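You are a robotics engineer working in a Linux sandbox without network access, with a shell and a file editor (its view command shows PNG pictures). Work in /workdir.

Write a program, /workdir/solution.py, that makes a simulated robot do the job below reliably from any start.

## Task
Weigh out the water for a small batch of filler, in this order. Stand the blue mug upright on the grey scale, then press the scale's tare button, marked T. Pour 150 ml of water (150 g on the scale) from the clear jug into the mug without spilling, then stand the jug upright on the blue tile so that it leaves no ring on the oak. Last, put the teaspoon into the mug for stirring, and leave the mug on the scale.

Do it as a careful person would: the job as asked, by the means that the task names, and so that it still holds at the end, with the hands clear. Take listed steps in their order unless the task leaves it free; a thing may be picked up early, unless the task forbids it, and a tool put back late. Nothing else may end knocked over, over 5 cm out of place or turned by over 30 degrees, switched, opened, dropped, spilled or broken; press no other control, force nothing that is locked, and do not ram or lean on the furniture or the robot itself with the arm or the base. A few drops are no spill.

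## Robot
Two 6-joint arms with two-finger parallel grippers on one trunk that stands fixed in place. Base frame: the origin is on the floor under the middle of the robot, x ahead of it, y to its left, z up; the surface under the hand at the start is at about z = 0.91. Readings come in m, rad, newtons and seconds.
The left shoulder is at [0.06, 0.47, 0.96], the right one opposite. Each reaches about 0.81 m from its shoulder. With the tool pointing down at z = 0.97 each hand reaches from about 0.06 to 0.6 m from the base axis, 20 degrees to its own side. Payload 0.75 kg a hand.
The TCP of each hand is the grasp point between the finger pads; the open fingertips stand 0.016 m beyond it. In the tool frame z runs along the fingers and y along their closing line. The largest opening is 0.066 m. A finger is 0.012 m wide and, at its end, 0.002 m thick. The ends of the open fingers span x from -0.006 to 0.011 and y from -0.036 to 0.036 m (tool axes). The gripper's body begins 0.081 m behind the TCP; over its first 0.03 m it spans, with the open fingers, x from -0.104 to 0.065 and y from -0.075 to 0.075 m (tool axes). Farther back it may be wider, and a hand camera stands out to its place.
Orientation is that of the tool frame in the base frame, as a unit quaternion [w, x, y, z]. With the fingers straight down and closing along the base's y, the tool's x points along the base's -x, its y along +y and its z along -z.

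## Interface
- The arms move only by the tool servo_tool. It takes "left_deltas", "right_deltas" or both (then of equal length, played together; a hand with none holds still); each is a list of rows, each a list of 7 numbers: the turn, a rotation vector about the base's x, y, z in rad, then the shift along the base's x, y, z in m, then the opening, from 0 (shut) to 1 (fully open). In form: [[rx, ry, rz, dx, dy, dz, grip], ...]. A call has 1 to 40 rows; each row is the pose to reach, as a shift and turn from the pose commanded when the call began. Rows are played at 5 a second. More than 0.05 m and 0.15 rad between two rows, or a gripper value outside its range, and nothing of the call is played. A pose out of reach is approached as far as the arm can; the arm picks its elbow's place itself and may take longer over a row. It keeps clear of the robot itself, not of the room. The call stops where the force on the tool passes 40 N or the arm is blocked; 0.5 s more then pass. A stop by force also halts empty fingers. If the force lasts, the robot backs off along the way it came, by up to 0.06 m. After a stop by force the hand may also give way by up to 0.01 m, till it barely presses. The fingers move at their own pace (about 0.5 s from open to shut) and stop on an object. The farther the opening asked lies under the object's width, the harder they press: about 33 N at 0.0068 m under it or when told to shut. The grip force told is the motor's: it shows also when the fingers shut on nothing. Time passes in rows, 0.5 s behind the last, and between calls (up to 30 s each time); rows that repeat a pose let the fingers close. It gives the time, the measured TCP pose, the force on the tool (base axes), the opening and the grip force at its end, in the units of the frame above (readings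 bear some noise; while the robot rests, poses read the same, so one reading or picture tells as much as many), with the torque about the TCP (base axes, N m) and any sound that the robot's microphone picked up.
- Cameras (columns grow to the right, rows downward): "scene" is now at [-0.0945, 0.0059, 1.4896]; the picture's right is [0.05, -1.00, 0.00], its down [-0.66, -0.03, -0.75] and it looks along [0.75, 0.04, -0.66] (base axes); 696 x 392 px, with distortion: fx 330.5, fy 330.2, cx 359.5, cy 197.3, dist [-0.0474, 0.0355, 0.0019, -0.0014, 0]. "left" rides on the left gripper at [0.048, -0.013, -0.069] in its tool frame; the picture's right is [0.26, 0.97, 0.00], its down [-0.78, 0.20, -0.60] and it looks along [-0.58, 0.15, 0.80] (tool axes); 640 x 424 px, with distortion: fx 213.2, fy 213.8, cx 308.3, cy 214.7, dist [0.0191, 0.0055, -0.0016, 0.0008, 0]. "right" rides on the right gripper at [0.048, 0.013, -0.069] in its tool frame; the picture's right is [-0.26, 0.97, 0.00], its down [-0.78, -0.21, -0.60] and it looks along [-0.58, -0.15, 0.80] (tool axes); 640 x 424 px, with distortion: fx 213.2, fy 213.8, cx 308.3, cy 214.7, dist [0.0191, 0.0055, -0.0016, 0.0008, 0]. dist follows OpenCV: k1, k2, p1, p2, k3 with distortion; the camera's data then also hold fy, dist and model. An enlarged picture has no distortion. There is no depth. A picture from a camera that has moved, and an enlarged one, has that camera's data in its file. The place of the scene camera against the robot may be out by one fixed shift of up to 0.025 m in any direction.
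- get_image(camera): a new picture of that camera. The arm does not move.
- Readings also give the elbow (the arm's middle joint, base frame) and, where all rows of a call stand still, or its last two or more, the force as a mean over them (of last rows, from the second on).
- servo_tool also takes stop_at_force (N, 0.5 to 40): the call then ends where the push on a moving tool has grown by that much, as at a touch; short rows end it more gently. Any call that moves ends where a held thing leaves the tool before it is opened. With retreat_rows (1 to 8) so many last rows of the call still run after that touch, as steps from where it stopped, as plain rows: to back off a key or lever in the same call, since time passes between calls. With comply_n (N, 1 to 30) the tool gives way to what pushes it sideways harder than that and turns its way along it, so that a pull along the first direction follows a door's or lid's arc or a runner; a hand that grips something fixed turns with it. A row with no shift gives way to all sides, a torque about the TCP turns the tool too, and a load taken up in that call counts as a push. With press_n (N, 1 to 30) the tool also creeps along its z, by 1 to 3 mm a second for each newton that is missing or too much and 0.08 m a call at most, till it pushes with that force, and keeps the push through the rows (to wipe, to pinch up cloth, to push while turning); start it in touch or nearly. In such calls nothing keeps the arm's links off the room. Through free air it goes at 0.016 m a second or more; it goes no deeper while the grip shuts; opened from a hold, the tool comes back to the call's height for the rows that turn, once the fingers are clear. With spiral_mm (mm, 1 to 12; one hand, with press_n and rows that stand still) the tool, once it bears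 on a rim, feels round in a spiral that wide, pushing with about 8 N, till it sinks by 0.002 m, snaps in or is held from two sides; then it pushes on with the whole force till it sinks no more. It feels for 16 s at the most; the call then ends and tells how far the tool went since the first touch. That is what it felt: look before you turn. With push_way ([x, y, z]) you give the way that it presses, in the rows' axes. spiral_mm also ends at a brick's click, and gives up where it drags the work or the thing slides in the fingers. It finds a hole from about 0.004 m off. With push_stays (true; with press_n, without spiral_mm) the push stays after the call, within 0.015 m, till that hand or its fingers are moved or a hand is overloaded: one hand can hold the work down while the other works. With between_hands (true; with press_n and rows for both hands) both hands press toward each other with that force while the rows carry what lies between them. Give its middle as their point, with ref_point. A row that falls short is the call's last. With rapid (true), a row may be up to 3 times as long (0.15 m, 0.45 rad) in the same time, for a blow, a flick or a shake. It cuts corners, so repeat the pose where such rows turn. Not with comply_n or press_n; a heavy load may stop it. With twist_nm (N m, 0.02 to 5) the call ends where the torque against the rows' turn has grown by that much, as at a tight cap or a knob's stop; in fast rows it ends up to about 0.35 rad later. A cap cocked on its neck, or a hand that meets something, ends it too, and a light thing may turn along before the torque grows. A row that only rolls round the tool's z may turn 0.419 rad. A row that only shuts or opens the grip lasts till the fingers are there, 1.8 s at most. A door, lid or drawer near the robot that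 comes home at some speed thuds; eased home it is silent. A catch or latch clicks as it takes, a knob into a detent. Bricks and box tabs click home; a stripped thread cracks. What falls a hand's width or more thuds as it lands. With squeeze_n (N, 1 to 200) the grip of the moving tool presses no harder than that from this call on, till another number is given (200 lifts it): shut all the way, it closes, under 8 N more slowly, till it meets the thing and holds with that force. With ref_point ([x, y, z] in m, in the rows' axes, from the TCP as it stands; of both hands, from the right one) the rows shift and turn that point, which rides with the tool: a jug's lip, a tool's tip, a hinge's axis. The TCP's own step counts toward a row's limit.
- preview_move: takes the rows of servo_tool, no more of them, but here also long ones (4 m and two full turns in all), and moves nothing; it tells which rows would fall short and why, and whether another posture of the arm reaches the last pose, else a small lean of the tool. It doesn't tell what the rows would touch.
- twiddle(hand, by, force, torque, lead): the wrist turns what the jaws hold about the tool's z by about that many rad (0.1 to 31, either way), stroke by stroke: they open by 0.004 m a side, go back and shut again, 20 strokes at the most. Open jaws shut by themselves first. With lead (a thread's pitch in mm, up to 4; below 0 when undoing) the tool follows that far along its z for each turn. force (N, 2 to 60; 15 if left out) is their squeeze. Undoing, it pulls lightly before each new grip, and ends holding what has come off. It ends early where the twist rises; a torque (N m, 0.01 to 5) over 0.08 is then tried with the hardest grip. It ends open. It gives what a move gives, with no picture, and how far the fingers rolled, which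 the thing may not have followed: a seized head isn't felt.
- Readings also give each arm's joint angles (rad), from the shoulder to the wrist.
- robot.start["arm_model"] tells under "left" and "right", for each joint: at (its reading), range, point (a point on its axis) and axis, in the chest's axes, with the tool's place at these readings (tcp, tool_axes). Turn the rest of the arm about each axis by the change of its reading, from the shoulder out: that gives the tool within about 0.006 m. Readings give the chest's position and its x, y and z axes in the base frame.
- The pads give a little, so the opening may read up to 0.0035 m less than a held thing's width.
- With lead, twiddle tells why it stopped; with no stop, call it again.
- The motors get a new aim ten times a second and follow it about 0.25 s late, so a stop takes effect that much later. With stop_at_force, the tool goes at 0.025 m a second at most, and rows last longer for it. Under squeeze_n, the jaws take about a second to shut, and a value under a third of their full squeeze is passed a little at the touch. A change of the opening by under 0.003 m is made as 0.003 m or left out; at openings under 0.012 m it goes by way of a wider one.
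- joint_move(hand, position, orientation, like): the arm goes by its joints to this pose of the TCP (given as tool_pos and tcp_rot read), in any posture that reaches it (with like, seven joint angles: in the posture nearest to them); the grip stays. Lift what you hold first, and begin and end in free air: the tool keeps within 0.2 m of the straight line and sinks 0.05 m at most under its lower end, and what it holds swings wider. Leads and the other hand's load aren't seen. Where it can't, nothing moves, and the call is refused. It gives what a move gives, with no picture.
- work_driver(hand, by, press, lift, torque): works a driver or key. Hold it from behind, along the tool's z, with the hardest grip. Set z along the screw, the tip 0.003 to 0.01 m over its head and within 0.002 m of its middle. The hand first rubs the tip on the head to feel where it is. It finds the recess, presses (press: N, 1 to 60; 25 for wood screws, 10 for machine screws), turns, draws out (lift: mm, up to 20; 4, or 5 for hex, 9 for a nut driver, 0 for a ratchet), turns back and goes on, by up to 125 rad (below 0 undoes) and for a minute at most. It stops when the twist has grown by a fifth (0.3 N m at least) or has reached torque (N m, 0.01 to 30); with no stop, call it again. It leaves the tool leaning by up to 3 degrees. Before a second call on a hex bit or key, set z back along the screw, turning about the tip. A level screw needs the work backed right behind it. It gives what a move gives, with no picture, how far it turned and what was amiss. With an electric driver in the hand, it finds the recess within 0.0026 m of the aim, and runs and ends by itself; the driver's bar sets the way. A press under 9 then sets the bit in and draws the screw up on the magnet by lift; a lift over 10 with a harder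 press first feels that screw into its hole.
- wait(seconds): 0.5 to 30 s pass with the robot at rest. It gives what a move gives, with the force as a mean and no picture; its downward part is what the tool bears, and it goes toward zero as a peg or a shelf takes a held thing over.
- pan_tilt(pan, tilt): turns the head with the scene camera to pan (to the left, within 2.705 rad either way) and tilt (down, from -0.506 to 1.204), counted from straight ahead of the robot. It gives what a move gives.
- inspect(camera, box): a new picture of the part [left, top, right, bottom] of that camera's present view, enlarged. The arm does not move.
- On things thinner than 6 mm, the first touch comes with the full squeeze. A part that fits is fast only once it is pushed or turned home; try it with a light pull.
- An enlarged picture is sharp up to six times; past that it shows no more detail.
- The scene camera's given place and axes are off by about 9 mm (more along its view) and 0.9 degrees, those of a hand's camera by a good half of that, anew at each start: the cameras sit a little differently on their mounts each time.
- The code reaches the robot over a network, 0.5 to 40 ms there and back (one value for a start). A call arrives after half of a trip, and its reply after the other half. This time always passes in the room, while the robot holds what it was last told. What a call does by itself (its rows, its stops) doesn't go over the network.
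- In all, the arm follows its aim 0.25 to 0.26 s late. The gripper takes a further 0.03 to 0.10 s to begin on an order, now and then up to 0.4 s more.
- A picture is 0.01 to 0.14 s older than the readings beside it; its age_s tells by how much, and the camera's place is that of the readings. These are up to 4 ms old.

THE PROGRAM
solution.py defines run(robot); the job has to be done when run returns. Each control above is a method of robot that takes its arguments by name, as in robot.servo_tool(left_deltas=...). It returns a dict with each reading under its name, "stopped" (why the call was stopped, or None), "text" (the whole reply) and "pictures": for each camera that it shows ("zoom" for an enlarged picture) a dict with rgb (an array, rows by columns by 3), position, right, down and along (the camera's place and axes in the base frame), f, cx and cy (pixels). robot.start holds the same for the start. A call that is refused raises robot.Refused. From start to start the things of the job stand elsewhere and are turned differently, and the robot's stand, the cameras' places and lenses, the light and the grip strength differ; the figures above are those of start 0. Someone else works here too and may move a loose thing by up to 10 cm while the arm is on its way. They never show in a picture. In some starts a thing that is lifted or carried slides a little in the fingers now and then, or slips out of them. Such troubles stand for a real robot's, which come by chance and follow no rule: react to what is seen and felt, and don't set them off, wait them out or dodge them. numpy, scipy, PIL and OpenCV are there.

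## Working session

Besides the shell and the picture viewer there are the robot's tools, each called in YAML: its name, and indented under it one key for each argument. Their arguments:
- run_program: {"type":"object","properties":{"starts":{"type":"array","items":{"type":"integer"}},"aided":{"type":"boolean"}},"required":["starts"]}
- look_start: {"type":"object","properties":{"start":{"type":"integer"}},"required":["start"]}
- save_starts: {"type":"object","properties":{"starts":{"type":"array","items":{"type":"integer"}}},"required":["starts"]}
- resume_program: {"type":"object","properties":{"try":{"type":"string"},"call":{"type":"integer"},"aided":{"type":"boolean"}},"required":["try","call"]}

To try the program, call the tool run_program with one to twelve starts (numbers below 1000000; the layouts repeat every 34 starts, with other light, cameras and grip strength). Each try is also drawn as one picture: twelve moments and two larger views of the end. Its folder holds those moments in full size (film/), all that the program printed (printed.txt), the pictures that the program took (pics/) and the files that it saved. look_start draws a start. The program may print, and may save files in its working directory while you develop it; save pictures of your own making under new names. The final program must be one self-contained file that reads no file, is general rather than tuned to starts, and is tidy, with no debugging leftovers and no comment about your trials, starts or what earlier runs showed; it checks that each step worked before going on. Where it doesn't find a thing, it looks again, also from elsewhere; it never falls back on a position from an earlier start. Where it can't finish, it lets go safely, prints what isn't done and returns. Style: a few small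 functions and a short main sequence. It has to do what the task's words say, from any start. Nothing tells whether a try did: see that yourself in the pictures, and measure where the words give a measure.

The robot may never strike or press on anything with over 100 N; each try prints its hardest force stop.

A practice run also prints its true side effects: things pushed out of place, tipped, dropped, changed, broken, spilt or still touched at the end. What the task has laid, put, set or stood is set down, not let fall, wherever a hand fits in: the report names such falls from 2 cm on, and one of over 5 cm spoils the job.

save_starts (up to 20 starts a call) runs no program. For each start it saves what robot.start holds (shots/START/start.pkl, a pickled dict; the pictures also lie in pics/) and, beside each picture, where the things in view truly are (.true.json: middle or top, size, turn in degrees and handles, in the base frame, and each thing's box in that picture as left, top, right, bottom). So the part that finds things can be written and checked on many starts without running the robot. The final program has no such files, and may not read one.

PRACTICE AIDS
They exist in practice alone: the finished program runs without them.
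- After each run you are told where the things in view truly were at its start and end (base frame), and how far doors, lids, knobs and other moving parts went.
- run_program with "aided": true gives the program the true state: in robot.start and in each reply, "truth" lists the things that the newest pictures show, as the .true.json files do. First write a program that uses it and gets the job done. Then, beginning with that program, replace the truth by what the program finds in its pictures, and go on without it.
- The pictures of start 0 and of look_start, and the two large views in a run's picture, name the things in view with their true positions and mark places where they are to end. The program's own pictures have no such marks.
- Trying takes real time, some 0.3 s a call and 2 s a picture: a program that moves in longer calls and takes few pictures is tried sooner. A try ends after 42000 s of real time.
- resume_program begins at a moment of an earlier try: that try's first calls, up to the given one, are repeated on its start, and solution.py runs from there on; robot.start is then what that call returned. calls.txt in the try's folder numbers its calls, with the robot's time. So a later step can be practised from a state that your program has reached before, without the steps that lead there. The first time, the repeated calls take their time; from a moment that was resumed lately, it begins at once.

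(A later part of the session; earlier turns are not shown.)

```bash
cd /workdir; sed -n 440,830p runs/057_start150/log.txt | cut -c1-220 | grep -v "^[0-9]* inspect\|^[0-9]* get_image" | sed -n 1,330p
```

```text
   -- match tile None
   -- update tile True (616 255 910 y86 t0)
   >> set_down tile
255 servo_tool t252.5 l n3 p[ 570.3  195.2 1034.9] F[ 14.  -11.7  -3.6] w8.8 H[ 25 -58   7] t3 f955
256 servo_tool t253.6 l n3 p[ 577.9  238.3 1021.9] F[ 14.8 -10.6  -4. ] w8.8 H[ 26 -58   6] t3 f941
257 servo_tool t254.7 l n3 p[ 583.7  279.9 1021.8] F[ 15.1 -11.5  -4.5] w8.8 H[ 27 -57   7] t3 f941
258 servo_tool t255.8 l n3 p[ 589.7  321.9 1021.7] F[15.5 -9.5 -3.5] w8.8 H[ 27 -56   7] t2 f941
259 servo_tool t256.7 l n2 p[ 592.7  349.8 1020.9] F[15.4 -8.4 -4.6] w8.8 H[ 27 -57   6] t2 f939
260 servo_tool t257.4 l n1 p[ 592.1  350.2 1018.5] F[ 0.7 -2.2  2.5] w8.8 H[ 27 -56   7] t2 f937
261 servo_tool t258.2 l n1 p[ 593.6  350.4 1013.8] F[-15.4   5.   -2.3] w8.8 H[ 27 -56   6] t2 f933
   -- register  n0 [ 2.5  0.4  4.2 -0.3 -5.5  4.3]
   -- match tile 0.94
   -- register  n0 [ 2.4  0.5  4.2 -1.4 -5.9  5.5]
   -- register ['jug'] n50 [  0.9  -0.1  -0.7   6.1 -24.4 -14.7]
   -- register ['jug'] n52 [   0.5   -0.4   -0.5   64.5 -262.3    3.7]
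   -- register ['jug'] n61 [   3.9   -0.    -1.6  109.7 -394.7   62.3]
   -- register ['jug'] n46 [  -3.5   -2.4   -4.  -136.8  206.3   60.7]
   -- track 3 (618 255 938 y118 t1) ERR [-5.5  2.3  3.1] yaw 112 tilt 2
267 servo_tool t260.5 l n2 p[ 593.2  351.4 1009.2] F[-12.6   7.8  -1.7] w8.8 H[ 27 -57   7] t1 f929
268 servo_tool t261.2 l n1 p[ 592.5  350.7 1006. ] F[-1.7  1.1  1.3] w8.8 H[ 27 -57   6] t0 f926
269 servo_tool t261.9 l n1 p[ 592.2  348.9 1006. ] F[11.8 -5.5 -4.8] w8.8 H[ 27 -57   6] t0 f926
270 servo_tool t262.6 l n1 p[ 593.1  348.  1009.1] F[15.9 -7.6 -3.9] w8.8 H[ 27 -56   7] t1 f929
271 servo_tool t263.4 l n1 p[ 591.5  349.7 1007. ] F[13.4 -5.6 -6.2] w8.8 H[ 27 -57   7] t1 f928
272 servo_tool t264.1 l n1 p[ 592.2  350.1 1008.3] F[ 9.4 -5.6 -5.8] w8.8 H[ 27 -56   6] t0 f929
273 servo_tool t264.8 l n1 p[ 593.8  351.1 1002.4] F[ 3.1 -1.2  3.8] w8.8 H[ 27 -56   7] t1 f922
274 servo_tool t265.5 l n1 p[593.6 351.3 997.8] F[0.  0.3 4.3] w8.8 H[ 28 -57   7] t1 f917
275 servo_tool t266.2 l n1 p[594.1 351.1 997.2] F[ 3.  -0.9  6.7] w8.8 H[ 28 -56   6] t1 f917
   -- descend [ 1.8  0.8  2.8 -4.2 -9.4  3. ]
277 servo_tool t267.4 l n3 p[ 595.8  352.  1015.8] F[ -0.9  -0.5 -11.1] w8.8 H[ 26 -57   6] t2 f936
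278 servo_tool t268.3 l n2 p[ 592.8  353.  1011.7] F[15.4 -8.4 -4.1] w8.8 H[ 27 -57   6] t2 f931
279 servo_tool t269.0 l n1 p[ 591.4  352.5 1011.5] F[16.2 -7.7 -5. ] w8.8 H[ 27 -57   6] t2 f930
280 servo_tool t269.7 l n1 p[ 592.1  352.8 1005.1] F[ 2.3 -0.6  3.7] w8.8 H[ 27 -57   6] t2 f923
281 servo_tool t270.5 l n1 p[ 592.2  353.3 1001.5] F[ 2.  -0.3  5. ] w8.8 H[ 28 -57   6] t2 f920
282 servo_tool t271.2 l n1 p[592.1 353.2 998.5] F[2.1 0.2 3.7] w8.8 H[ 28 -57   6] t2 f916
283 servo_tool t271.9 l n1 p[592.3 353.3 998.1] F[ 2.9 -0.8  7.5] w8.8 H[ 28 -56   6] t2 f916
   -- descend [  1.2   2.    0.3  -5.6 -11.1   5.8]
285 servo_tool t273.1 l n3 p[ 592.8  353.4 1014.7] F[ -0.5  -2.1 -10.1] w8.8 H[ 28 -57   6] t3 f933
286 servo_tool t274.2 l n3 p[ 596.1  353.8 1012.9] F[15.5 -8.4 -4.2] w8.8 H[ 28 -57   6] t2 f931
287 servo_tool t274.9 l n1 p[ 595.5  354.2 1005.6] F[ 3.1 -1.6  4.2] w8.8 H[ 28 -57   6] t3 f923
288 servo_tool t275.6 l n1 p[ 595.5  354.7 1001.4] F[ 2.6 -1.   4.7] w8.8 H[ 29 -56   6] t3 f919
289 servo_tool t276.3 l n1 p[596.4 354.6 997.7] F[1.7 0.2 6. ] w8.8 H[ 28 -56   6] t3 f915
290 servo_tool t277.1 l n1 p[596.6 354.8 997.5] F[2.6 0.1 6.9] w8.8 H[ 28 -56   6] t3 f915
   -- descend [ 0.8  1.4 -0.5 -7.2 -7.9  4.3]
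   >> release
291 servo_tool t278.3 l n1 p[596.2 354.6 996.5] F[ 6.7 -3.7  0.2] w33.7
292 servo_tool t280.4 l n8 p[ 526.   347.9 1021.2] F[15.2 -5.3 -2.7] w33.7
293 servo_tool t286.6 l n28 p[ 302.   529.3 1188.1] F[ 0.   1.6 -7.7] w33.7
   -- match jug 0.51
   -- locate jug (623 255 918 y106 t0) 0.64
   -- update jug True (624 255 918 y128 t0)
   -- match jug 0.6
   -- locate jug (624 255 918 y106 t0) 0.66
   -- update jug True (624 255 918 y130 t0)
   >> take jug
296 servo_tool t293.8 l n30 p[ 498.3  291.2 1037. ] F[ 2.4 -1.3  4.7] w33.7
297 servo_tool t294.5 l n1 p[ 500.2  287.9 1041.1] F[-1.4  0.5 -8. ] w33.7
   -- register  n37 [ 11.1   6.4   4.  -14.7   3.4   5.1]
   -- match jug None
   -- match jug 0.22
   >> recover
   >> release
300 servo_tool t295.6 l n1 p[ 500.9  287.1 1042.1] F[ 2.2 -3.3  0.7] w33.7
301 servo_tool t297.8 l n8 p[ 443.3  248.8 1064.8] F[ 0.2  1.2 -7.9] w33.7
302 servo_tool t304.7 l n32 p[ 301.3  529.8 1191. ] F[ -1.2  -0.1 -10.2] w33.7
303 servo_tool t305.8 r n3 p[ 313.6 -514.2 1196.4] F[ -7.4  -0.9 -12. ] w0.0
   -- match scale 0.65
   -- locate scale (524 -56 910 y7 t0) 0.74
   -- update scale True (524 -56 910 y7 t0)
   -- match tile 0.93
   -- locate tile (616 255 910 y86 t0) 0.93
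   -- update tile True (616 255 910 y86 t0)
   -- match cup 0.85
   -- locate cup (726 -137 910 y171 t0) 0.85
   -- update cup True (726 -137 910 y171 t0)
   -- match spoon 0.69
   -- locate spoon (379 -91 910 y-97 t0) 0.69
   -- update spoon True (379 -91 910 y-97 t0)
   -- match mug 0.65
   -- locate mug (528 -42 928 y-160 t0) 0.64
   -- update mug True (528 -42 928 y-160 t0)
   -- match jug 0.56
   -- locate jug (624 255 918 y106 t0) 0.65
   -- update jug True (624 255 918 y131 t0)
   -- match tile 0.93
   -- locate tile (616 255 910 y86 t0) 0.93
   -- update tile True (616 255 910 y86 t0)
   -- match jug 0.54
   -- locate jug (624 255 918 y106 t0) 0.66
   -- update jug True (624 255 918 y130 t0)
   -- match jug 0.55
   -- locate jug (624 255 918 y106 t0) 0.66
   -- update jug True (624 255 918 y130 t0)
   >> take jug
313 servo_tool t313.9 l n30 p[ 501.4  289.8 1041.1] F[ 1.1 -0.4  5.2] w33.7
   -- register  n37 [ -2.1   3.8  -2.7 -12.4 -72.5 -23.3]
   -- match jug None
   -- match jug 0.38
   -- locate jug (622 260 918 y108 t0) 0.52
   -- spin jug (624 255 918 y130 t0) (624 255 918 y115 t0)
   >> recover
   >> release
316 servo_tool t315.3 l n1 p[ 502.2  288.5 1041. ] F[ 5.1 -6.6  2.1] w33.7
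317 servo_tool t317.4 l n8 p[ 443.9  250.5 1064.2] F[ 0.9  1.4 -8.1] w33.7
318 servo_tool t324.4 l n32 p[ 301.6  531.2 1191.5] F[ 1.3 -1.4 -7.2] w33.7
319 servo_tool t325.5 r n3 p[ 314.7 -514.3 1195.8] F[-5.9 -1.  -7.6] w0.0
   -- match scale 0.65
   -- locate scale (524 -56 910 y7 t0) 0.74
   -- update scale True (524 -56 910 y7 t0)
   -- match tile 0.93
   -- locate tile (616 255 910 y86 t0) 0.93
   -- update tile True (616 255 910 y86 t0)
   -- match cup 0.85
   -- locate cup (726 -137 910 y171 t0) 0.85
   -- update cup True (726 -137 910 y171 t0)
   -- match spoon 0.7
   -- locate spoon (379 -90 910 y-97 t0) 0.70
   -- update spoon True (379 -90 910 y-97 t0)
   -- match mug 0.65
   -- locate mug (528 -42 928 y-160 t0) 0.63
   -- update mug True (528 -42 928 y-160 t0)
   -- match jug 0.71
   -- locate jug (624 255 918 y106 t0) 0.67
   -- update jug True (624 255 918 y106 t0)
   -- match tile 0.93
   -- locate tile (616 255 910 y86 t0) 0.93
   -- update tile True (616 255 910 y86 t0)
   -- match jug 0.68
   -- locate jug (624 255 918 y106 t0) 0.68
   -- update jug True (624 255 918 y106 t0)
   -- match jug 0.69
   -- locate jug (624 255 918 y106 t0) 0.68
   -- update jug True (624 255 918 y106 t0)
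   >> take jug
329 servo_tool t333.2 l n28 p[ 519.5  341.  1045.4] F[ 1.3 -0.9  6.8] w33.7
   -- register  n44 [ -3.2   0.4   1.  -21.5  14.1  25.2]
   -- match jug 0.76
   -- match jug 0.53
   -- spin jug (624 255 918 y106 t0) (624 255 918 y106 t0)
332 servo_tool t335.7 l n7 p[ 575.2  345.1 1012.4] F[-13.4   4.1   0.8] w33.7
333 servo_tool t336.4 l n1 p[ 576.   347.6 1012.3] F[-10.2   4.6   0.8] w33.7
   -- register  n46 [-8.4 -2.6  2.7  9.8 30.7 79.7]
   -- match jug 0.74
   -- match jug 0.52
336 servo_tool t338.1 l n4 p[ 608.7  350.9 1001.2] F[-13.8   3.3   1.9] w33.7
   -- register  n33 [-8.4 -0.2  1.4 25.7 -5.1 29.1]
   -- match jug 0.76
   -- match jug 0.5
339 servo_tool t339.4 l n1 p[ 610.   350.5 1001.4] F[-7.1  2.6  0.9] w8.2
340 servo_tool t340.4 l n2 p[ 610.2  351.  1020.2] F[ -0.3  -0.9 -11.1] w8.2 H[ 26 -58   1] t4 f937
341 servo_tool t341.1 l n1 p[ 608.7  352.  1017.1] F[ 3.6 -0.9  5.2] w8.2 H[ 27 -57   0] t4 f933
342 servo_tool t341.8 l n1 p[ 608.4  351.6 1014.8] F[ 2.6 -2.4  4.6] w8.2 H[ 27 -57   1] t4 f929
   -- register  n0 [ 1.4  6.3  4.8  0.6 -4.3  6.9]
   -- register ['jug'] n46 [  1.7  -0.2   1.2 -29.2  84.5  -0.4]
   -- register ['jug'] n61 [  -0.5   -0.6    2.5   11.2 -190.3   35.6]
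   -- register ['jug'] n62 [   1.6    0.3    0.9   69.1 -425.8   75.9]
   -- register ['jug'] n56 [   3.3    1.5   -0.6   50.1 -687.1   44.4]
   -- track 8 (617 255 933 y106 t5) ERR [2.6 4.4 1.3] yaw 110 tilt 4
   >> set_down tile
346 servo_tool t344.2 l n2 p[ 597.6  350.6 1019.6] F[ 2.5 -0.1  4.1] w8.2 H[ 27 -56   0] t1 f936
   -- register  n0 [  2.8   9.1  11.4   6.4 -10.7   9.1]
   -- match tile 0.97
   -- register  n0 [  2.6   9.9  11.4   7.4 -10.8   9.9]
   -- register ['jug'] n45 [-3.1 -1.2  0.6 24.4  0.5 62.5]
   -- register ['jug'] n45 [  -5.4   -1.     0.6   53.3 -222.1   46.7]
   -- register ['jug'] n49 [  -5.6   -1.2    0.8  109.2 -467.8   43.4]
   -- register ['jug'] n46 [ -5.1  -1.3  -4.2 -44.4  66.8  40.7]
   -- track 7 (615 257 937 y113 t1) ERR [-0.7  3.4  1.8] yaw 114 tilt 1
352 servo_tool t346.9 l n3 p[ 602.5  351.  1012.7] F[-1.  -2.   3.7] w8.2 H[ 27 -56   1] t2 f928
353 servo_tool t347.6 l n1 p[ 602.   351.1 1011.1] F[12.1 -6.1 -9. ] w8.2 H[ 27 -56   0] t2 f927
354 servo_tool t348.3 l n1 p[ 601.5  351.  1013. ] F[16.1 -5.8 -7. ] w8.2 H[ 27 -56   1] t2 f929
355 servo_tool t349.2 l n1 p[ 600.   351.4 1007.1] F[2.  0.7 3.9] w8.2 H[ 28 -56   0] t2 f923
356 servo_tool t349.9 l n1 p[ 600.3  351.3 1002.5] F[0.2 0.7 4.3] w8.2 H[ 27 -57   1] t2 f918
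357 servo_tool t350.7 l n1 p[ 600.5  351.  1001.8] F[2.8 0.5 6.2] w8.2 H[ 28 -56   0] t2 f917
   -- descend [-0.8  0.7  1.5 -4.2 -4.6  5.1]
359 servo_tool t351.8 l n3 p[ 600.2  351.1 1018.3] F[ -0.6  -1.3 -11.9] w8.2 H[ 27 -56   1] t2 f934
360 servo_tool t352.6 l n1 p[ 597.1  351.9 1015.6] F[16.3 -6.4 -5.3] w8.2 H[ 28 -57   1] t2 f931
361 servo_tool t353.3 l n1 p[ 596.2  350.6 1015.8] F[-12.3   7.4  -0.2] w8.2 H[ 28 -56   0] t2 f931
362 servo_tool t354.1 l n1 p[ 597.6  349.7 1014.2] F[-15.    4.9  -1.3] w8.2 H[ 28 -56   0] t2 f930
363 servo_tool t354.8 l n1 p[ 597.4  349.1 1006.2] F[ 2.5 -1.9  4.6] w8.2 H[ 28 -56   1] t2 f922
364 servo_tool t355.5 l n1 p[ 597.1  350.  1001.2] F[ 2.9 -1.7  5.4] w8.2 H[ 28 -56   0] t2 f917
365 servo_tool t356.2 l n1 p[ 597.3  350.4 1000.5] F[-0.4  0.3  5.7] w7.8 H[ 29 -56   1] t1 f917
   -- descend [-0.1  0.1 -0.1 -6.2  0.6  0.7]
367 servo_tool t357.4 l n3 p[ 597.6  350.3 1017. ] F[ -0.7   0.2 -12.3] w7.8 H[ 28 -56   1] t1 f935
368 servo_tool t358.5 l n3 p[ 596.8  348.3 1015.2] F[15.5 -8.4 -5.9] w7.8 H[ 29 -56   2] t1 f932
369 servo_tool t359.2 l n1 p[ 597.1  349.2 1006.8] F[ 3.2 -1.8  5.1] w7.8 H[ 29 -56   1] t1 f923
370 servo_tool t360.0 l n1 p[ 596.8  349.8 1002.4] F[ 2.7 -1.7  5.5] w7.8 H[ 29 -55   2] t1 f918
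371 servo_tool t360.7 l n1 p[ 597.5  349.5 1001.1] F[ 2.8 -1.   6.5] w7.8 H[ 29 -56   2] t1 f918
372 servo_tool t361.4 l n1 p[ 597.8  350.  1000.6] F[0.9 0.3 9.1] w7.8 H[ 29 -55   1] t1 f917
   -- descend [ 0.5  0.6 -0.9 -8.  -4.3  7.4]
   >> release
373 servo_tool t362.1 l n1 p[597.6 350.9 997.4] F[ 0.2  1.  -1.4] w33.7
374 servo_tool t364.2 l n8 p[ 524.2  344.6 1011.5] F[13.5 -4.8 -4.6] w33.7
375 servo_tool t370.8 l n30 p[ 303.9  525.8 1189.5] F[  0.6  -2.6 -10.7] w33.7
   -- match jug 0.78
   -- locate jug (617 254 918 y110 t0) 0.78
   -- update jug True (617 254 918 y110 t0)
   == STEP put the teaspoon into the mug wall 3904 cpu 50
   CHECKPOINT add_spoon 376
   -- match mug 0.64
   -- locate mug (529 -42 928 y-160 t0) 0.63
   -- update mug True (529 -42 928 y-160 t0)
   -- match spoon 0.72
   -- locate spoon (379 -91 910 y-97 t0) 0.72
   -- update spoon True (379 -91 910 y-97 t0)
   >> take spoon
379 servo_tool t380.2 l n39 p[ 389.     8.  1021.1] F[-6.8  9.4 -0.5] w29.6
380 servo_tool t381.0 l n1 p[ 390.5   10.1 1018.9] F[-13.4  14.8  -4.8] w29.6
   -- register  n102 [  3.    1.1  -3.4   5.1 -14.5  -3.9]
   -- match spoon 0.72
   -- match spoon 0.77
383 servo_tool t383.6 l n8 p[388.4 -28.2 957.5] F[-13.5  17.7  -2.2] w29.6
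   -- register  n89 [ 0.8  0.7 -0.8 -6.1 -0.7 -0.2]
   -- match spoon 0.7
   -- match spoon 0.9
386 servo_tool t385.4 l n4 p[388.1 -40.2 939. ] F[-9.7 13.1  0.9] w29.6
387 servo_tool t386.1 l n1 p[385.9 -36.4 932.1] F[ 5.3 -4.8  5.1] w29.6
388 servo_tool t386.8 l n1 p[387.8 -38.5 939.1] F[-15.9  18.5  -3.7] w29.6
389 servo_tool t387.5 l n1 p[386.8 -38.9 932.8] F[ 3.7 -3.6  5.6] w29.6
390 servo_tool t388.2 l n1 p[386.8 -39.2 929. ] F[ 4.2 -4.1  5.5] w29.6
391 servo_tool t389.0 l n1 p[387.5 -39.8 927.2] F[ 6.4 -5.5 10. ] w29.2
392 servo_tool t389.7 l n1 p[387.9 -39.9 927.1] F[ 8.4 -7.5 15.4] w28.9
   -- descend [ -0.2  -2.2   2.9 -14.7   5.1  -1.3]
393 servo_tool t390.4 l n1 p[388.2 -40.7 930.9] F[-11.3  13.3  -6.1] w29.6
   -- register  n76 [ 0.1  0.3  2.3  9.2 10.5  6.6]
   -- match spoon 0.64
   -- match spoon 0.88
396 servo_tool t392.1 l n1 p[387.6 -41.4 931.8] F[ 2.2 -2.7 -0.6] w6.5
397 servo_tool t393.1 l n2 p[388.8 -40.9 944.4] F[-1.6  1.2 -8.9] w6.5 H[-17  -1  34] t10 f906
   -- track 0 (380 -94 930 y-97 t1) ERR [-1.8 -5.8 12. ] yaw -96 tilt 10
399 servo_tool t400.7 l n35 p[ 515.2  -16.7 1159. ] F[ 2.5 -4.5  6.7] w6.5 H[-8  7 32] t121 f1078
400 servo_tool t401.5 l n1 p[ 516.3  -18.4 1143.4] F[ 16.3 -27.7   6.6] w6.5 H[-7  7 32] t121 f1062
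401 servo_tool t402.2 l n1 p[ 515.5  -16.  1150.8] F[ 15.7 -26.8   7.4] w6.5 H[-8  8 32] t121 f1070
   -- register  n0 [-1.4  2.9  1.1  2.  -2.1 12. ]
   -- match mug 0.66
   -- match mug None
404 servo_tool t403.6 l n1 p[ 515.5  -15.8 1150.9] F[ 14.5 -24.3   6.9] w6.5 H[-8  8 32] t121 f1070
405 servo_tool t404.9 l n4 p[ 516.3  -15.9 1124.9] F[ 15.9 -26.    5.3] w6.5 H[-8  8 32] t121 f1043
406 servo_tool t406.2 l n4 p[ 515.5  -15.4 1099.8] F[ 14.6 -22.7   2.5] w6.5 H[-9  8 32] t121 f1016
407 servo_tool t407.6 l n4 p[ 515.2  -14.7 1070.7] F[ 1.5 -3.6  5.3] w6.5 H[-5  9 35] t132 f997
408 servo_tool t408.7 l n3 p[ 515.7  -13.9 1054.6] F[ 0.8 -4.   6.3] w6.5 H[ 1 10 38] t146 f997
409 servo_tool t409.6 l n2 p[ 515.3  -14.1 1042.5] F[ 2.7 -3.1  6.5] w6.5 H[ 7 11 39] t159 f1004
   >> release
410 servo_tool t410.8 l n1 p[ 513.8  -14.7 1037.4] F[  6.1 -10.5   0.1] w23.5
411 servo_tool t413.1 l n8 p[ 471.8    0.7 1095. ] F[ 11.8 -17.9   0. ] w23.5
412 servo_tool t421.4 l n39 p[ 297.4  537.3 1182. ] F[-1.7 -1.5 -8.8] w23.5
   -- match mug 0.61
   -- locate mug (528 -42 928 y-160 t0) 0.60
   -- update mug True (528 -42 928 y-160 t0)
   >> weigh
   -- read_display 0.94 153
   >> recover
415 servo_tool t422.7 l n3 p[ 297.2  536.8 1182.9] F[ -5.5  -1.2 -11.1] w23.5
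416 servo_tool t423.9 r n3 p[ 314.2 -515.2 1197.6] F[ -6.6  -1.8 -13.2] w0.0
   -- match scale 0.65
   -- locate scale (524 -56 910 y7 t0) 0.74
   -- update scale True (524 -56 910 y7 t0)
   -- match tile 0.89
   -- locate tile (616 255 910 y86 t0) 0.89
   -- update tile True (616 255 910 y86 t0)
   -- match cup 0.85
   -- locate cup (726 -137 910 y171 t0) 0.85
   -- update cup True (726 -137 910 y171 t0)
   -- match mug 0.65
   -- locate mug (528 -42 928 y-160 t0) 0.62
   -- update mug True (528 -42 928 y-160 t0)
   -- match jug 0.68
   -- locate jug (617 254 918 y110 t0) 0.71
   -- update jug True (617 254 918 y110 t0)
   -- match mug 0.65
   -- locate mug (528 -42 928 y-160 t0) 0.65
   -- update mug True (528 -42 928 y-160 t0)
   >> weigh
   -- read_display 0.93 153
   -- locate spoon (976 487 910 y-172 t0) 0.30
   -- locate spoon (660 -151 910 y104 t0) 0.27
   -- locate spoon (869 488 910 y-174 t0) 0.28
   -- search spoon False
428 servo_tool t431.6 l n27 p[ 344.6  180.3 1142.1] F[ -9.2   9.9 -12.1] w66.0
   -- register  n265 [-1.  -0.8  0.8  4.7  1.  -0.8]
   -- locate spoon (242 -39 910 y90 t0) 0.30
   -- locate spoon (240 -175 910 y-92 t0) 0.22
   -- locate spoon (616 179 910 y-1 t0) 0.23
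   -- search spoon False
434 servo_tool t436.2 l n11 p[ 259.9  119.6 1145.5] F[ -4.8  15.1 -11.2] w66.0
   -- register  n144 [-0.  -2.4 -1.   2.7 -3.1 -1.8]
   -- locate spoon (723 449 910 y-136 t0) 0.25
   -- locate spoon (766 507 910 y-136 t0) 0.25
   -- locate spoon (442 -40 910 y-90 t0) 0.45
   -- search spoon False
440 servo_tool t445.0 l n35 p[ 296.9  535.  1182.8] F[-0.1 -1.8 -9.1] w66.0
441 servo_tool t450.7 r n26 p[ 382.5 -173.3 1154.7] F[ -8.6 -11.3 -11.5] w66.0
   -- register  n162 [-1.   1.3 -0.7 -6.3 -3.  -0.6]
   -- locate spoon (509 -173 928 y-172 t0) 0.16
   -- locate spoon (670 -20 910 y-138 t0) 0.50
   -- locate spoon (253 302 910 y-81 t0) 0.14
   -- search spoon (670 -20 910 y-138 t0)
447 servo_tool t458.2 r n26 p[ 315.3 -512.8 1196.3] F[-1.3  1.3 -9.5] w66.0
   >> bring_round spoon
   >> bring_round spoon
   >> recover
448 servo_tool t459.8 l n3 p[ 296.   535.9 1183.7] F[-1.8  0.1 -2.2] w66.0
449 servo_tool t460.9 r n3 p[ 314.5 -513.  1196.5] F[-3.9  1.9 -6.7] w66.0
```

```bash
cd /workdir; ls runs/057_start150/pics | sed -n '/^39[0-9]/p;/^40[0-9]/p;/^41[0-9]/p'; for s in 170 154 149 171 172 173 174 175 176 177 178; do echo == $s; grep -n "servo_tool" runs/057_start$s/log.txt | grep "H\[" | tail -n 12 | awk 'NR==1||NR==3||NR==6||NR==9||NR==12' | cut -c1-140; done; cat dev/dbg.py | sed -n 1,80p
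```

```text
393_zoom.json
393_zoom.png
404_zoom.json
404_zoom.png
405_zoom.json
405_zoom.png
406_zoom.json
406_zoom.png
409_zoom.json
409_zoom.png
410_left.json
410_left.png
413_zoom.json
413_zoom.png
414_left.json
414_left.png
== 170
605:361 servo_tool t386.2 r n3 p[358.  -19.2 945.2] F[ 2.6  1.1 -6.9] w6.9 H[-27   1  15] t2 f927
609:364 servo_tool t399.5 r n20 p[ 533.5  -50.3 1152.7] F[5.1 3.1 5.1] w6.5 H[-20  -3  19] t87 f1057
617:369 servo_tool t402.4 r n1 p[ 531.1  -51.9 1157.1] F[ 1.2  0.9 -6.2] w6.5 H[-21  -3  19] t89 f1062
620:372 servo_tool t406.5 r n4 p[ 530.6  -55.8 1076. ] F[ 2.1 -0.6  6. ] w6.3 H[-17  -4  19] t88 f983
623:375 servo_tool t409.3 r n1 p[ 528.8  -52.7 1042.5] F[-15.5  -9.3  -0.8] w6.3 H[-18  -4  20] t88 f950
== 154
430:252 servo_tool t235.7 l n1 p[739.  389.  996.2] F[4.4 0.  4.9] w11.2 H[ 10 -39  25] t2 f919
432:254 servo_tool t237.1 l n1 p[740.5 389.5 993.3] F[3.9 1.5 6.5] w11.2 H[ 10 -38  25] t2 f916
488:285 servo_tool t276.1 l n1 p[ 606.2   24.  1152.5] F[ 22.  -13.6  -0.9] w6.7 H[28  8  4] t83 f1053
496:290 servo_tool t279.7 l n4 p[ 606.7   26.9 1105.7] F[ 2.  -2.9  5.7] w6.7 H[31 10  4] t83 f1004
499:293 servo_tool t283.1 l n2 p[ 605.8   26.  1046.8] F[ 1.3 -1.   5.5] w6.7 H[34 11  3] t83 f943
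== 149
557:319 servo_tool t313.8 l n1 p[638.7 221.6 999.4] F[ 4.1 -3.   8.5] w8.9 H[ 17 -51  17] t1 f918
609:347 servo_tool t347.0 r n1 p[ 401.3 -201.7  950. ] F[ -2.2  -0.2 -10.1] w6.7 H[-27   0  16] t1 f931
620:353 servo_tool t356.7 r n1 p[ 506.8  -64.8 1153.5] F[12.  11.6 -0.1] w6.7 H[-29  -1  16] t90 f1052
623:356 servo_tool t360.6 r n4 p[ 507.2  -64.5 1074.7] F[2.5 2.5 6.4] w6.7 H[-29  -1  15] t90 f973
626:359 servo_tool t363.2 r n2 p[ 508.8  -66.7 1046. ] F[3.  1.8 7.6] w6.7 H[-29   0  15] t90 f945
== 171
1093:599 servo_tool t646.6 r n3 p[ 457.8 -199.8  946.4] F[ 0.   0.6 -8.4] w6.8 H[-30   0  15] t0 f929
1097:602 servo_tool t653.2 r n1 p[ 609.3  -75.2 1144.7] F[-12.5  -5.6  -2.5] w6.8 H[-25   2  15] t89 f1047
1105:607 servo_tool t656.9 r n4 p[ 610.2  -74.7 1117.6] F[7.4 1.8 5.1] w6.8 H[-25   1  15] t89 f1020
1108:610 servo_tool t659.8 r n1 p[ 607.6  -74.7 1100.4] F[-19.4  -7.9  -3.1] w6.8 H[-24   1  15] t90 f1004
1111:613 servo_tool t663.3 r n2 p[ 606.6  -76.1 1037.8] F[2.2 1.3 5.1] w6.8 H[-23   2  15] t89 f942
== 172
777:440 servo_tool t434.9 l n6 p[ 559.8   87.9 1153.1] F[15.6 -8.1  5.3] w6.4 H[-30  -1  18] t83 f1048
779:442 servo_tool t436.5 l n1 p[ 554.3   92.4 1159.5] F[-1.6 -1.2  3.8] w6.4 H[-30  -1  17] t84 f1055
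787:447 servo_tool t440.6 l n4 p[ 552.7   94.9 1107.3] F[ 2.5 -0.8  6.1] w6.4 H[-28   0  18] t84 f1002
790:450 servo_tool t443.6 l n1 p[ 554.    92.5 1073.6] F[-15.6   5.9  -3.2] w6.4 H[-28   0  17] t84 f970
793:453 servo_tool t446.4 l n2 p[ 552.4   91.6 1044.5] F[ 2.2 -2.1  5.1] w6.4 H[-28   0  18] t84 f942
== 173
600:331 servo_tool t336.8 l n1 p[ 622.6  291.2 1002. ] F[ 2.1 -2.2  5.9] w8.8 H[ 14 -39  35] t0 f918
655:361 servo_tool t372.8 r n3 p[328.8 -70.3 947.8] F[-0.4 -1.2 -7.8] w6.7 H[-20   4  14] t0 f930
660:365 servo_tool t383.3 r n1 p[ 583.1  -46.9 1144.6] F[5.1 4.3 4.6] w6.5 H[-16 -14   9] t93 f1058
668:370 servo_tool t387.4 r n4 p[ 580.8  -48.8 1097.6] F[1.9 3.  6.4] w6.5 H[-16 -16   9] t93 f1010
671:373 servo_tool t390.8 r n2 p[ 580.3  -50.2 1038.5] F[1.7 3.  5.8] w6.3 H[-15 -16   8] t93 f953
== 174
711:398 servo_tool t411.2 l n1 p[ 602.1    6.7 1111.3] F[ 19.3 -11.8  -2.9] w6.7 H[-20 -21   6] t90 f1022
713:400 servo_tool t413.0 l n3 p[ 601.9    8.9 1086. ] F[ 2.2 -1.3  3.9] w6.7 H[-19 -22   7] t90 f998
716:403 servo_tool t415.2 l n1 p[ 601.6    6.7 1094.6] F[-0.7 -0.6 -7.6] w6.7 H[-19 -23   7] t91 f1006
719:406 servo_tool t418.0 l n4 p[ 597.1   10.6 1048.4] F[ 2.8 -0.5  4.6] w6.7 H[-19 -24   8] t90 f961
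722:409 servo_tool t420.6 l n2 p[ 595.6    4.1 1028.5] F[ 2.4 -2.2  4.3] w6.7 H[-17 -26   7] t91 f943
== 175
538:316 servo_tool t307.6 r n3 p[346.3 -76.5 949.1] F[-0.9  0.7 -9.1] w6.8 H[-26   3  20] t0 f931
542:319 servo_tool t317.1 r n40 p[ 563.2   14.9 1152.5] F[-17.5 -12.1  -4.1] w6.8 H[-21  10  15] t97 f1062
550:324 servo_tool t321.0 r n1 p[ 583.1    6.8 1146.2] F[19.2 12.2  0.4] w6.8 H[-18  12  15] t104 f1056
553:327 servo_tool t324.4 r n1 p[ 581.3    8.2 1096.6] F[14.8 12.3 -3.3] w6.8 H[-21  14  15] t104 f1004
556:330 servo_tool t327.8 r n2 p[ 582.5    7.2 1037.4] F[0.6 1.9 4.5] w6.8 H[-25  15  15] t104 f942
== 176
546:304 servo_tool t297.2 l n1 p[ 490.2  191.2 1001.3] F[ 0.7 -1.   5.1] w11.1 H[24 55 30] t3 f919
548:306 servo_tool t298.6 l n1 p[490.7 190.4 997.6] F[ 1.6 -1.4  7.2] w11.1 H[25 56 30] t3 f915
606:338 servo_tool t349.1 l n17 p[ 469.8  100.2 1156.2] F[ 1.3 -1.1  5.3] w6.9 H[-29  -4  17] t80 f1054
614:343 servo_tool t353.2 l n4 p[ 468.4   99.9 1104.6] F[-0.1 -1.2  6.3] w6.9 H[-28  -6  16] t80 f1002
617:346 servo_tool t356.6 l n2 p[ 467.9   99.9 1043.5] F[ 1.1 -0.6  5.6] w6.9 H[-28  -7  17] t80 f942
== 177
636:354 servo_tool t350.2 r n1 p[335.9  16.7 949. ] F[-5.3 -8.3 -3.5] w6.8 H[-22  -4  18] t2 f929
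638:356 servo_tool t351.8 r n1 p[337.3  18.6 950. ] F[-10.2 -17.3  -2.5] w6.8 H[-22  -4  18] t2 f930
643:360 servo_tool t360.4 r n1 p[ 540.9    4.5 1155.3] F[12.9 20.8  1.8] w6.8 H[-28   4  21] t92 f1054
651:365 servo_tool t364.6 r n4 p[ 539.1    4.2 1101.7] F[2.3 3.1 5.3] w6.8 H[-27   3  21] t92 f1002
654:368 servo_tool t368.0 r n2 p[ 537.7    4.4 1040.7] F[2.3 1.9 5. ] w6.8 H[-24   3  22] t91 f943
== 178
508:303 servo_tool t303.1 l n1 p[705.4 351.4 999.7] F[4.1 1.7 7. ] w8.5 H[ 17 -54  25] t7 f914
558:329 servo_tool t335.6 r n1 p[383.1 -57.6 952.1] F[16.7 19.6  1.8] w6.7 H[-23   0  21] t1 f930
568:335 servo_tool t345.2 r n2 p[ 594.1    2.6 1141.9] F[17.5 19.  -3.3] w6.7 H[-24 -12  15] t97 f1048
571:338 servo_tool t349.3 r n4 p[ 596.     4.  1063.6] F[2.3 2.3 5.8] w6.7 H[-22 -14  15] t97 f971
574:341 servo_tool t352.1 r n2 p[ 597.1   -0.5 1034.4] F[4.5 2.7 6. ] w6.7 H[-22 -16  15] t98 f942
import sys; sys.path.insert(0,'/workdir/dev')
import sol, numpy as np, cv2, pickle, time
T0=time.time()
from sol import *
np.set_printoptions(precision=1,suppress=True,linewidth=200)
N={'mug':'mug','scale':'batch scale','jug':'gauging jug','tile':'navy wall tile','spoon':'teaspoon'}
def tpose(t):
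    c=np.array(t['centre']); yaw=np.radians(t['yaw']); off={'mug':0.019,'gauging jug':0.023}.get(t['name'],0)
    return flat(c[0]-off*np.cos(yaw),c[1]-off*np.sin(yaw),yaw,t['foot_top_z'][0])
def truths(robot): return {t['name']:t for t in robot.get_image(camera='scene').get('truth',[])}
def align(things,tr):
    ns=[n for n in('mug','scale','jug','tile') if N[n] in tr]
    A=np.array([things[n][:2,3] for n in ns]); B=np.array([tpose(tr[N[n]])[:2,3] for n in ns])
    a,b=A-A.mean(0),B-B.mean(0); th=np.arctan2((a[:,0]*b[:,1]-a[:,1]*b[:,0]).sum(),(a*b).sum())
    return shift(*B.mean(0))@rot('z',th)@shift(*-A.mean(0))
MID=dict(mug=[.019,0,.0475],jug=[.023,0,.06],spoon=[0,0,.007],scale=[0,0,.009],tile=[0,0,.004])
def compare(robot,A,name,P,tag=''):
    t=truths(robot).get(N[name])
    if t: P=A@P; print('   #',tag,name,'belief-truth',1000*(put(P,MID[name])-t['centre']),'yaw %.0f/%.0f tilt %.1f/%.0f'%(np.degrees(heading(P[:,0])),t['yaw'],np.degrees(np.arccos(min(1,P[2,2]))),t['tilt']))

class Spy:
    """logs all calls into log.txt"""
    def __init__(s,robot,n=0):
        s.r,s.start,s.Refused,s.n,s.f=robot,robot.start,robot.Refused,n,open('log.txt','w',buffering=1)
    def note(s,*a): print('  ',*a,file=s.f)
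    table=None
    def __getattr__(s,m):
        def call(**k):
            r=getattr(s.r,m)(**k); s.n+=1; line='%d %s'%(s.n,m)
            if 'time' in r: s.t=r['time']; line+=' t%.1f'%r['time']
            if 'camera' in k: line+=' '+k['camera']
            for side in('left','right'):
                if side+'_deltas' in k:
                    line+=' %s n%d p%s F%s w%.1f'%(side[0],len(k[side+'_deltas']),1000*np.array(r[side+'_tool_pos']),np.array(r[side+'_force']),1000*r[side+'_grip_width'])
            if m=='servo_tool' and 'truth' in r and getattr(s,'table',None):
                for a in s.table.arms:
                    t={t['name']:t for t in r['truth']}.get(N.get(a.load))
                    if t and a.side+'_deltas' in k:
                        P=shift(*r[a.side+'_tool_pos']); P[:3,:3]=Rotation.from_quat(np.roll(r[a.side+'_tcp_rot'],-1)).as_matrix()
                        line+=' H%s t%d f%d'%(np.round(1000*put(inv(P),t['centre'])).astype(int),t['tilt'],1000*t['foot_top_z'][0])
            if m=='servo_tool' and getattr(s,'table',None):
                for a in s.table.arms:
                    if a.side+'_deltas' in k:
                        P=shift(*r[a.side+'_tool_pos']); P[:3,:3]=Rotation.from_quat(np.roll(r[a.side+'_tcp_rot'],-1)).as_matrix()
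                        cmd=[solve(a.side,nudge(a.sent,np.roll(np.array(row[:6]),3))) for row in k[a.side+'_deltas']]
                        with open('joints.pkl','ab') as f: pickle.dump(dict(n=s.n,side=a.side,cmd=np.array(cmd),q=solve(a.side,P),raw=r.get(a.side+'_joint angles'),F=r[a.side+'_force'],M=r[a.side+'_moment'],load=a.load,stop=r.get('stopped'),goal=a.goal,sag=a.sag.copy(),slack=a.slack.copy()),f)
            if r.get('stopped'): line+=' STOP '+str(r['stopped'])+' '+str([(k,v) for k,v in r.items() if 'sound' in k or 'grip_force' in k])
            for l in r.get('text','').split('\n'):
                if 'sound' in l or 'heard' in l: line+=' | '+l
            print(line,file=s.f); return r
        return call
def checkpoint(tag,table,extra=None):
    r=table.robot; objs=[table]+table.arms
    for o in objs: o.robot=None
    views,table.views=table.views,{k:None for k in table.views}; table.tried=None
    pickle.dump((table,extra,r.n),open('ck_%s.pkl'%tag,'wb')); table.views=views
    for o in objs: o.robot=r
    r.note('CHECKPOINT',tag,r.n)
def restore(path,robot):
    table,extra,n=pickle.load(open(path,'rb')); robot=Spy(robot,n)
    for o in [table]+table.arms: o.robot=robot
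    return robot,table,extra
def overlay(view,items,fn,scale=1):
    im=cv2.resize(view.rgb,None,fx=scale,fy=scale)[...,::-1].copy()
    for (name,pose),c in zip(items,[(0,255,0),(0,0,255),(255,0,255),(0,255,255)]*3):
        e=edges_of(name,pose,view.camera); e=e[e[:,2]<5]
        for p in view.project(e[:,:3]): cv2.circle(im,(int((p[0]+.5)*scale),int((p[1]+.5)*scale)),1,c,-1)
    m=cv2.resize(view.mask,im.shape[1::-1],interpolation=0)>0; im[m]=im[m]*0.6+np.array([0,40,0])
    cv2.imwrite(fn,im)

def instrument(robot,aided=False):
    """wrap sol's functions with notes; returns the Spy"""
    spy=robot if isinstance(robot,Spy) else Spy(robot); S={}
    def wrap(obj,name,show=None,before=False):
        f=getattr(obj,name)
        def g(*a,**k):
            if before: spy.note('>>',name,*[x for x in a if isinstance(x,str)])
            r=f(*a,**k)
            if show: spy.note('--',name,show(r,*a))
            return r
```

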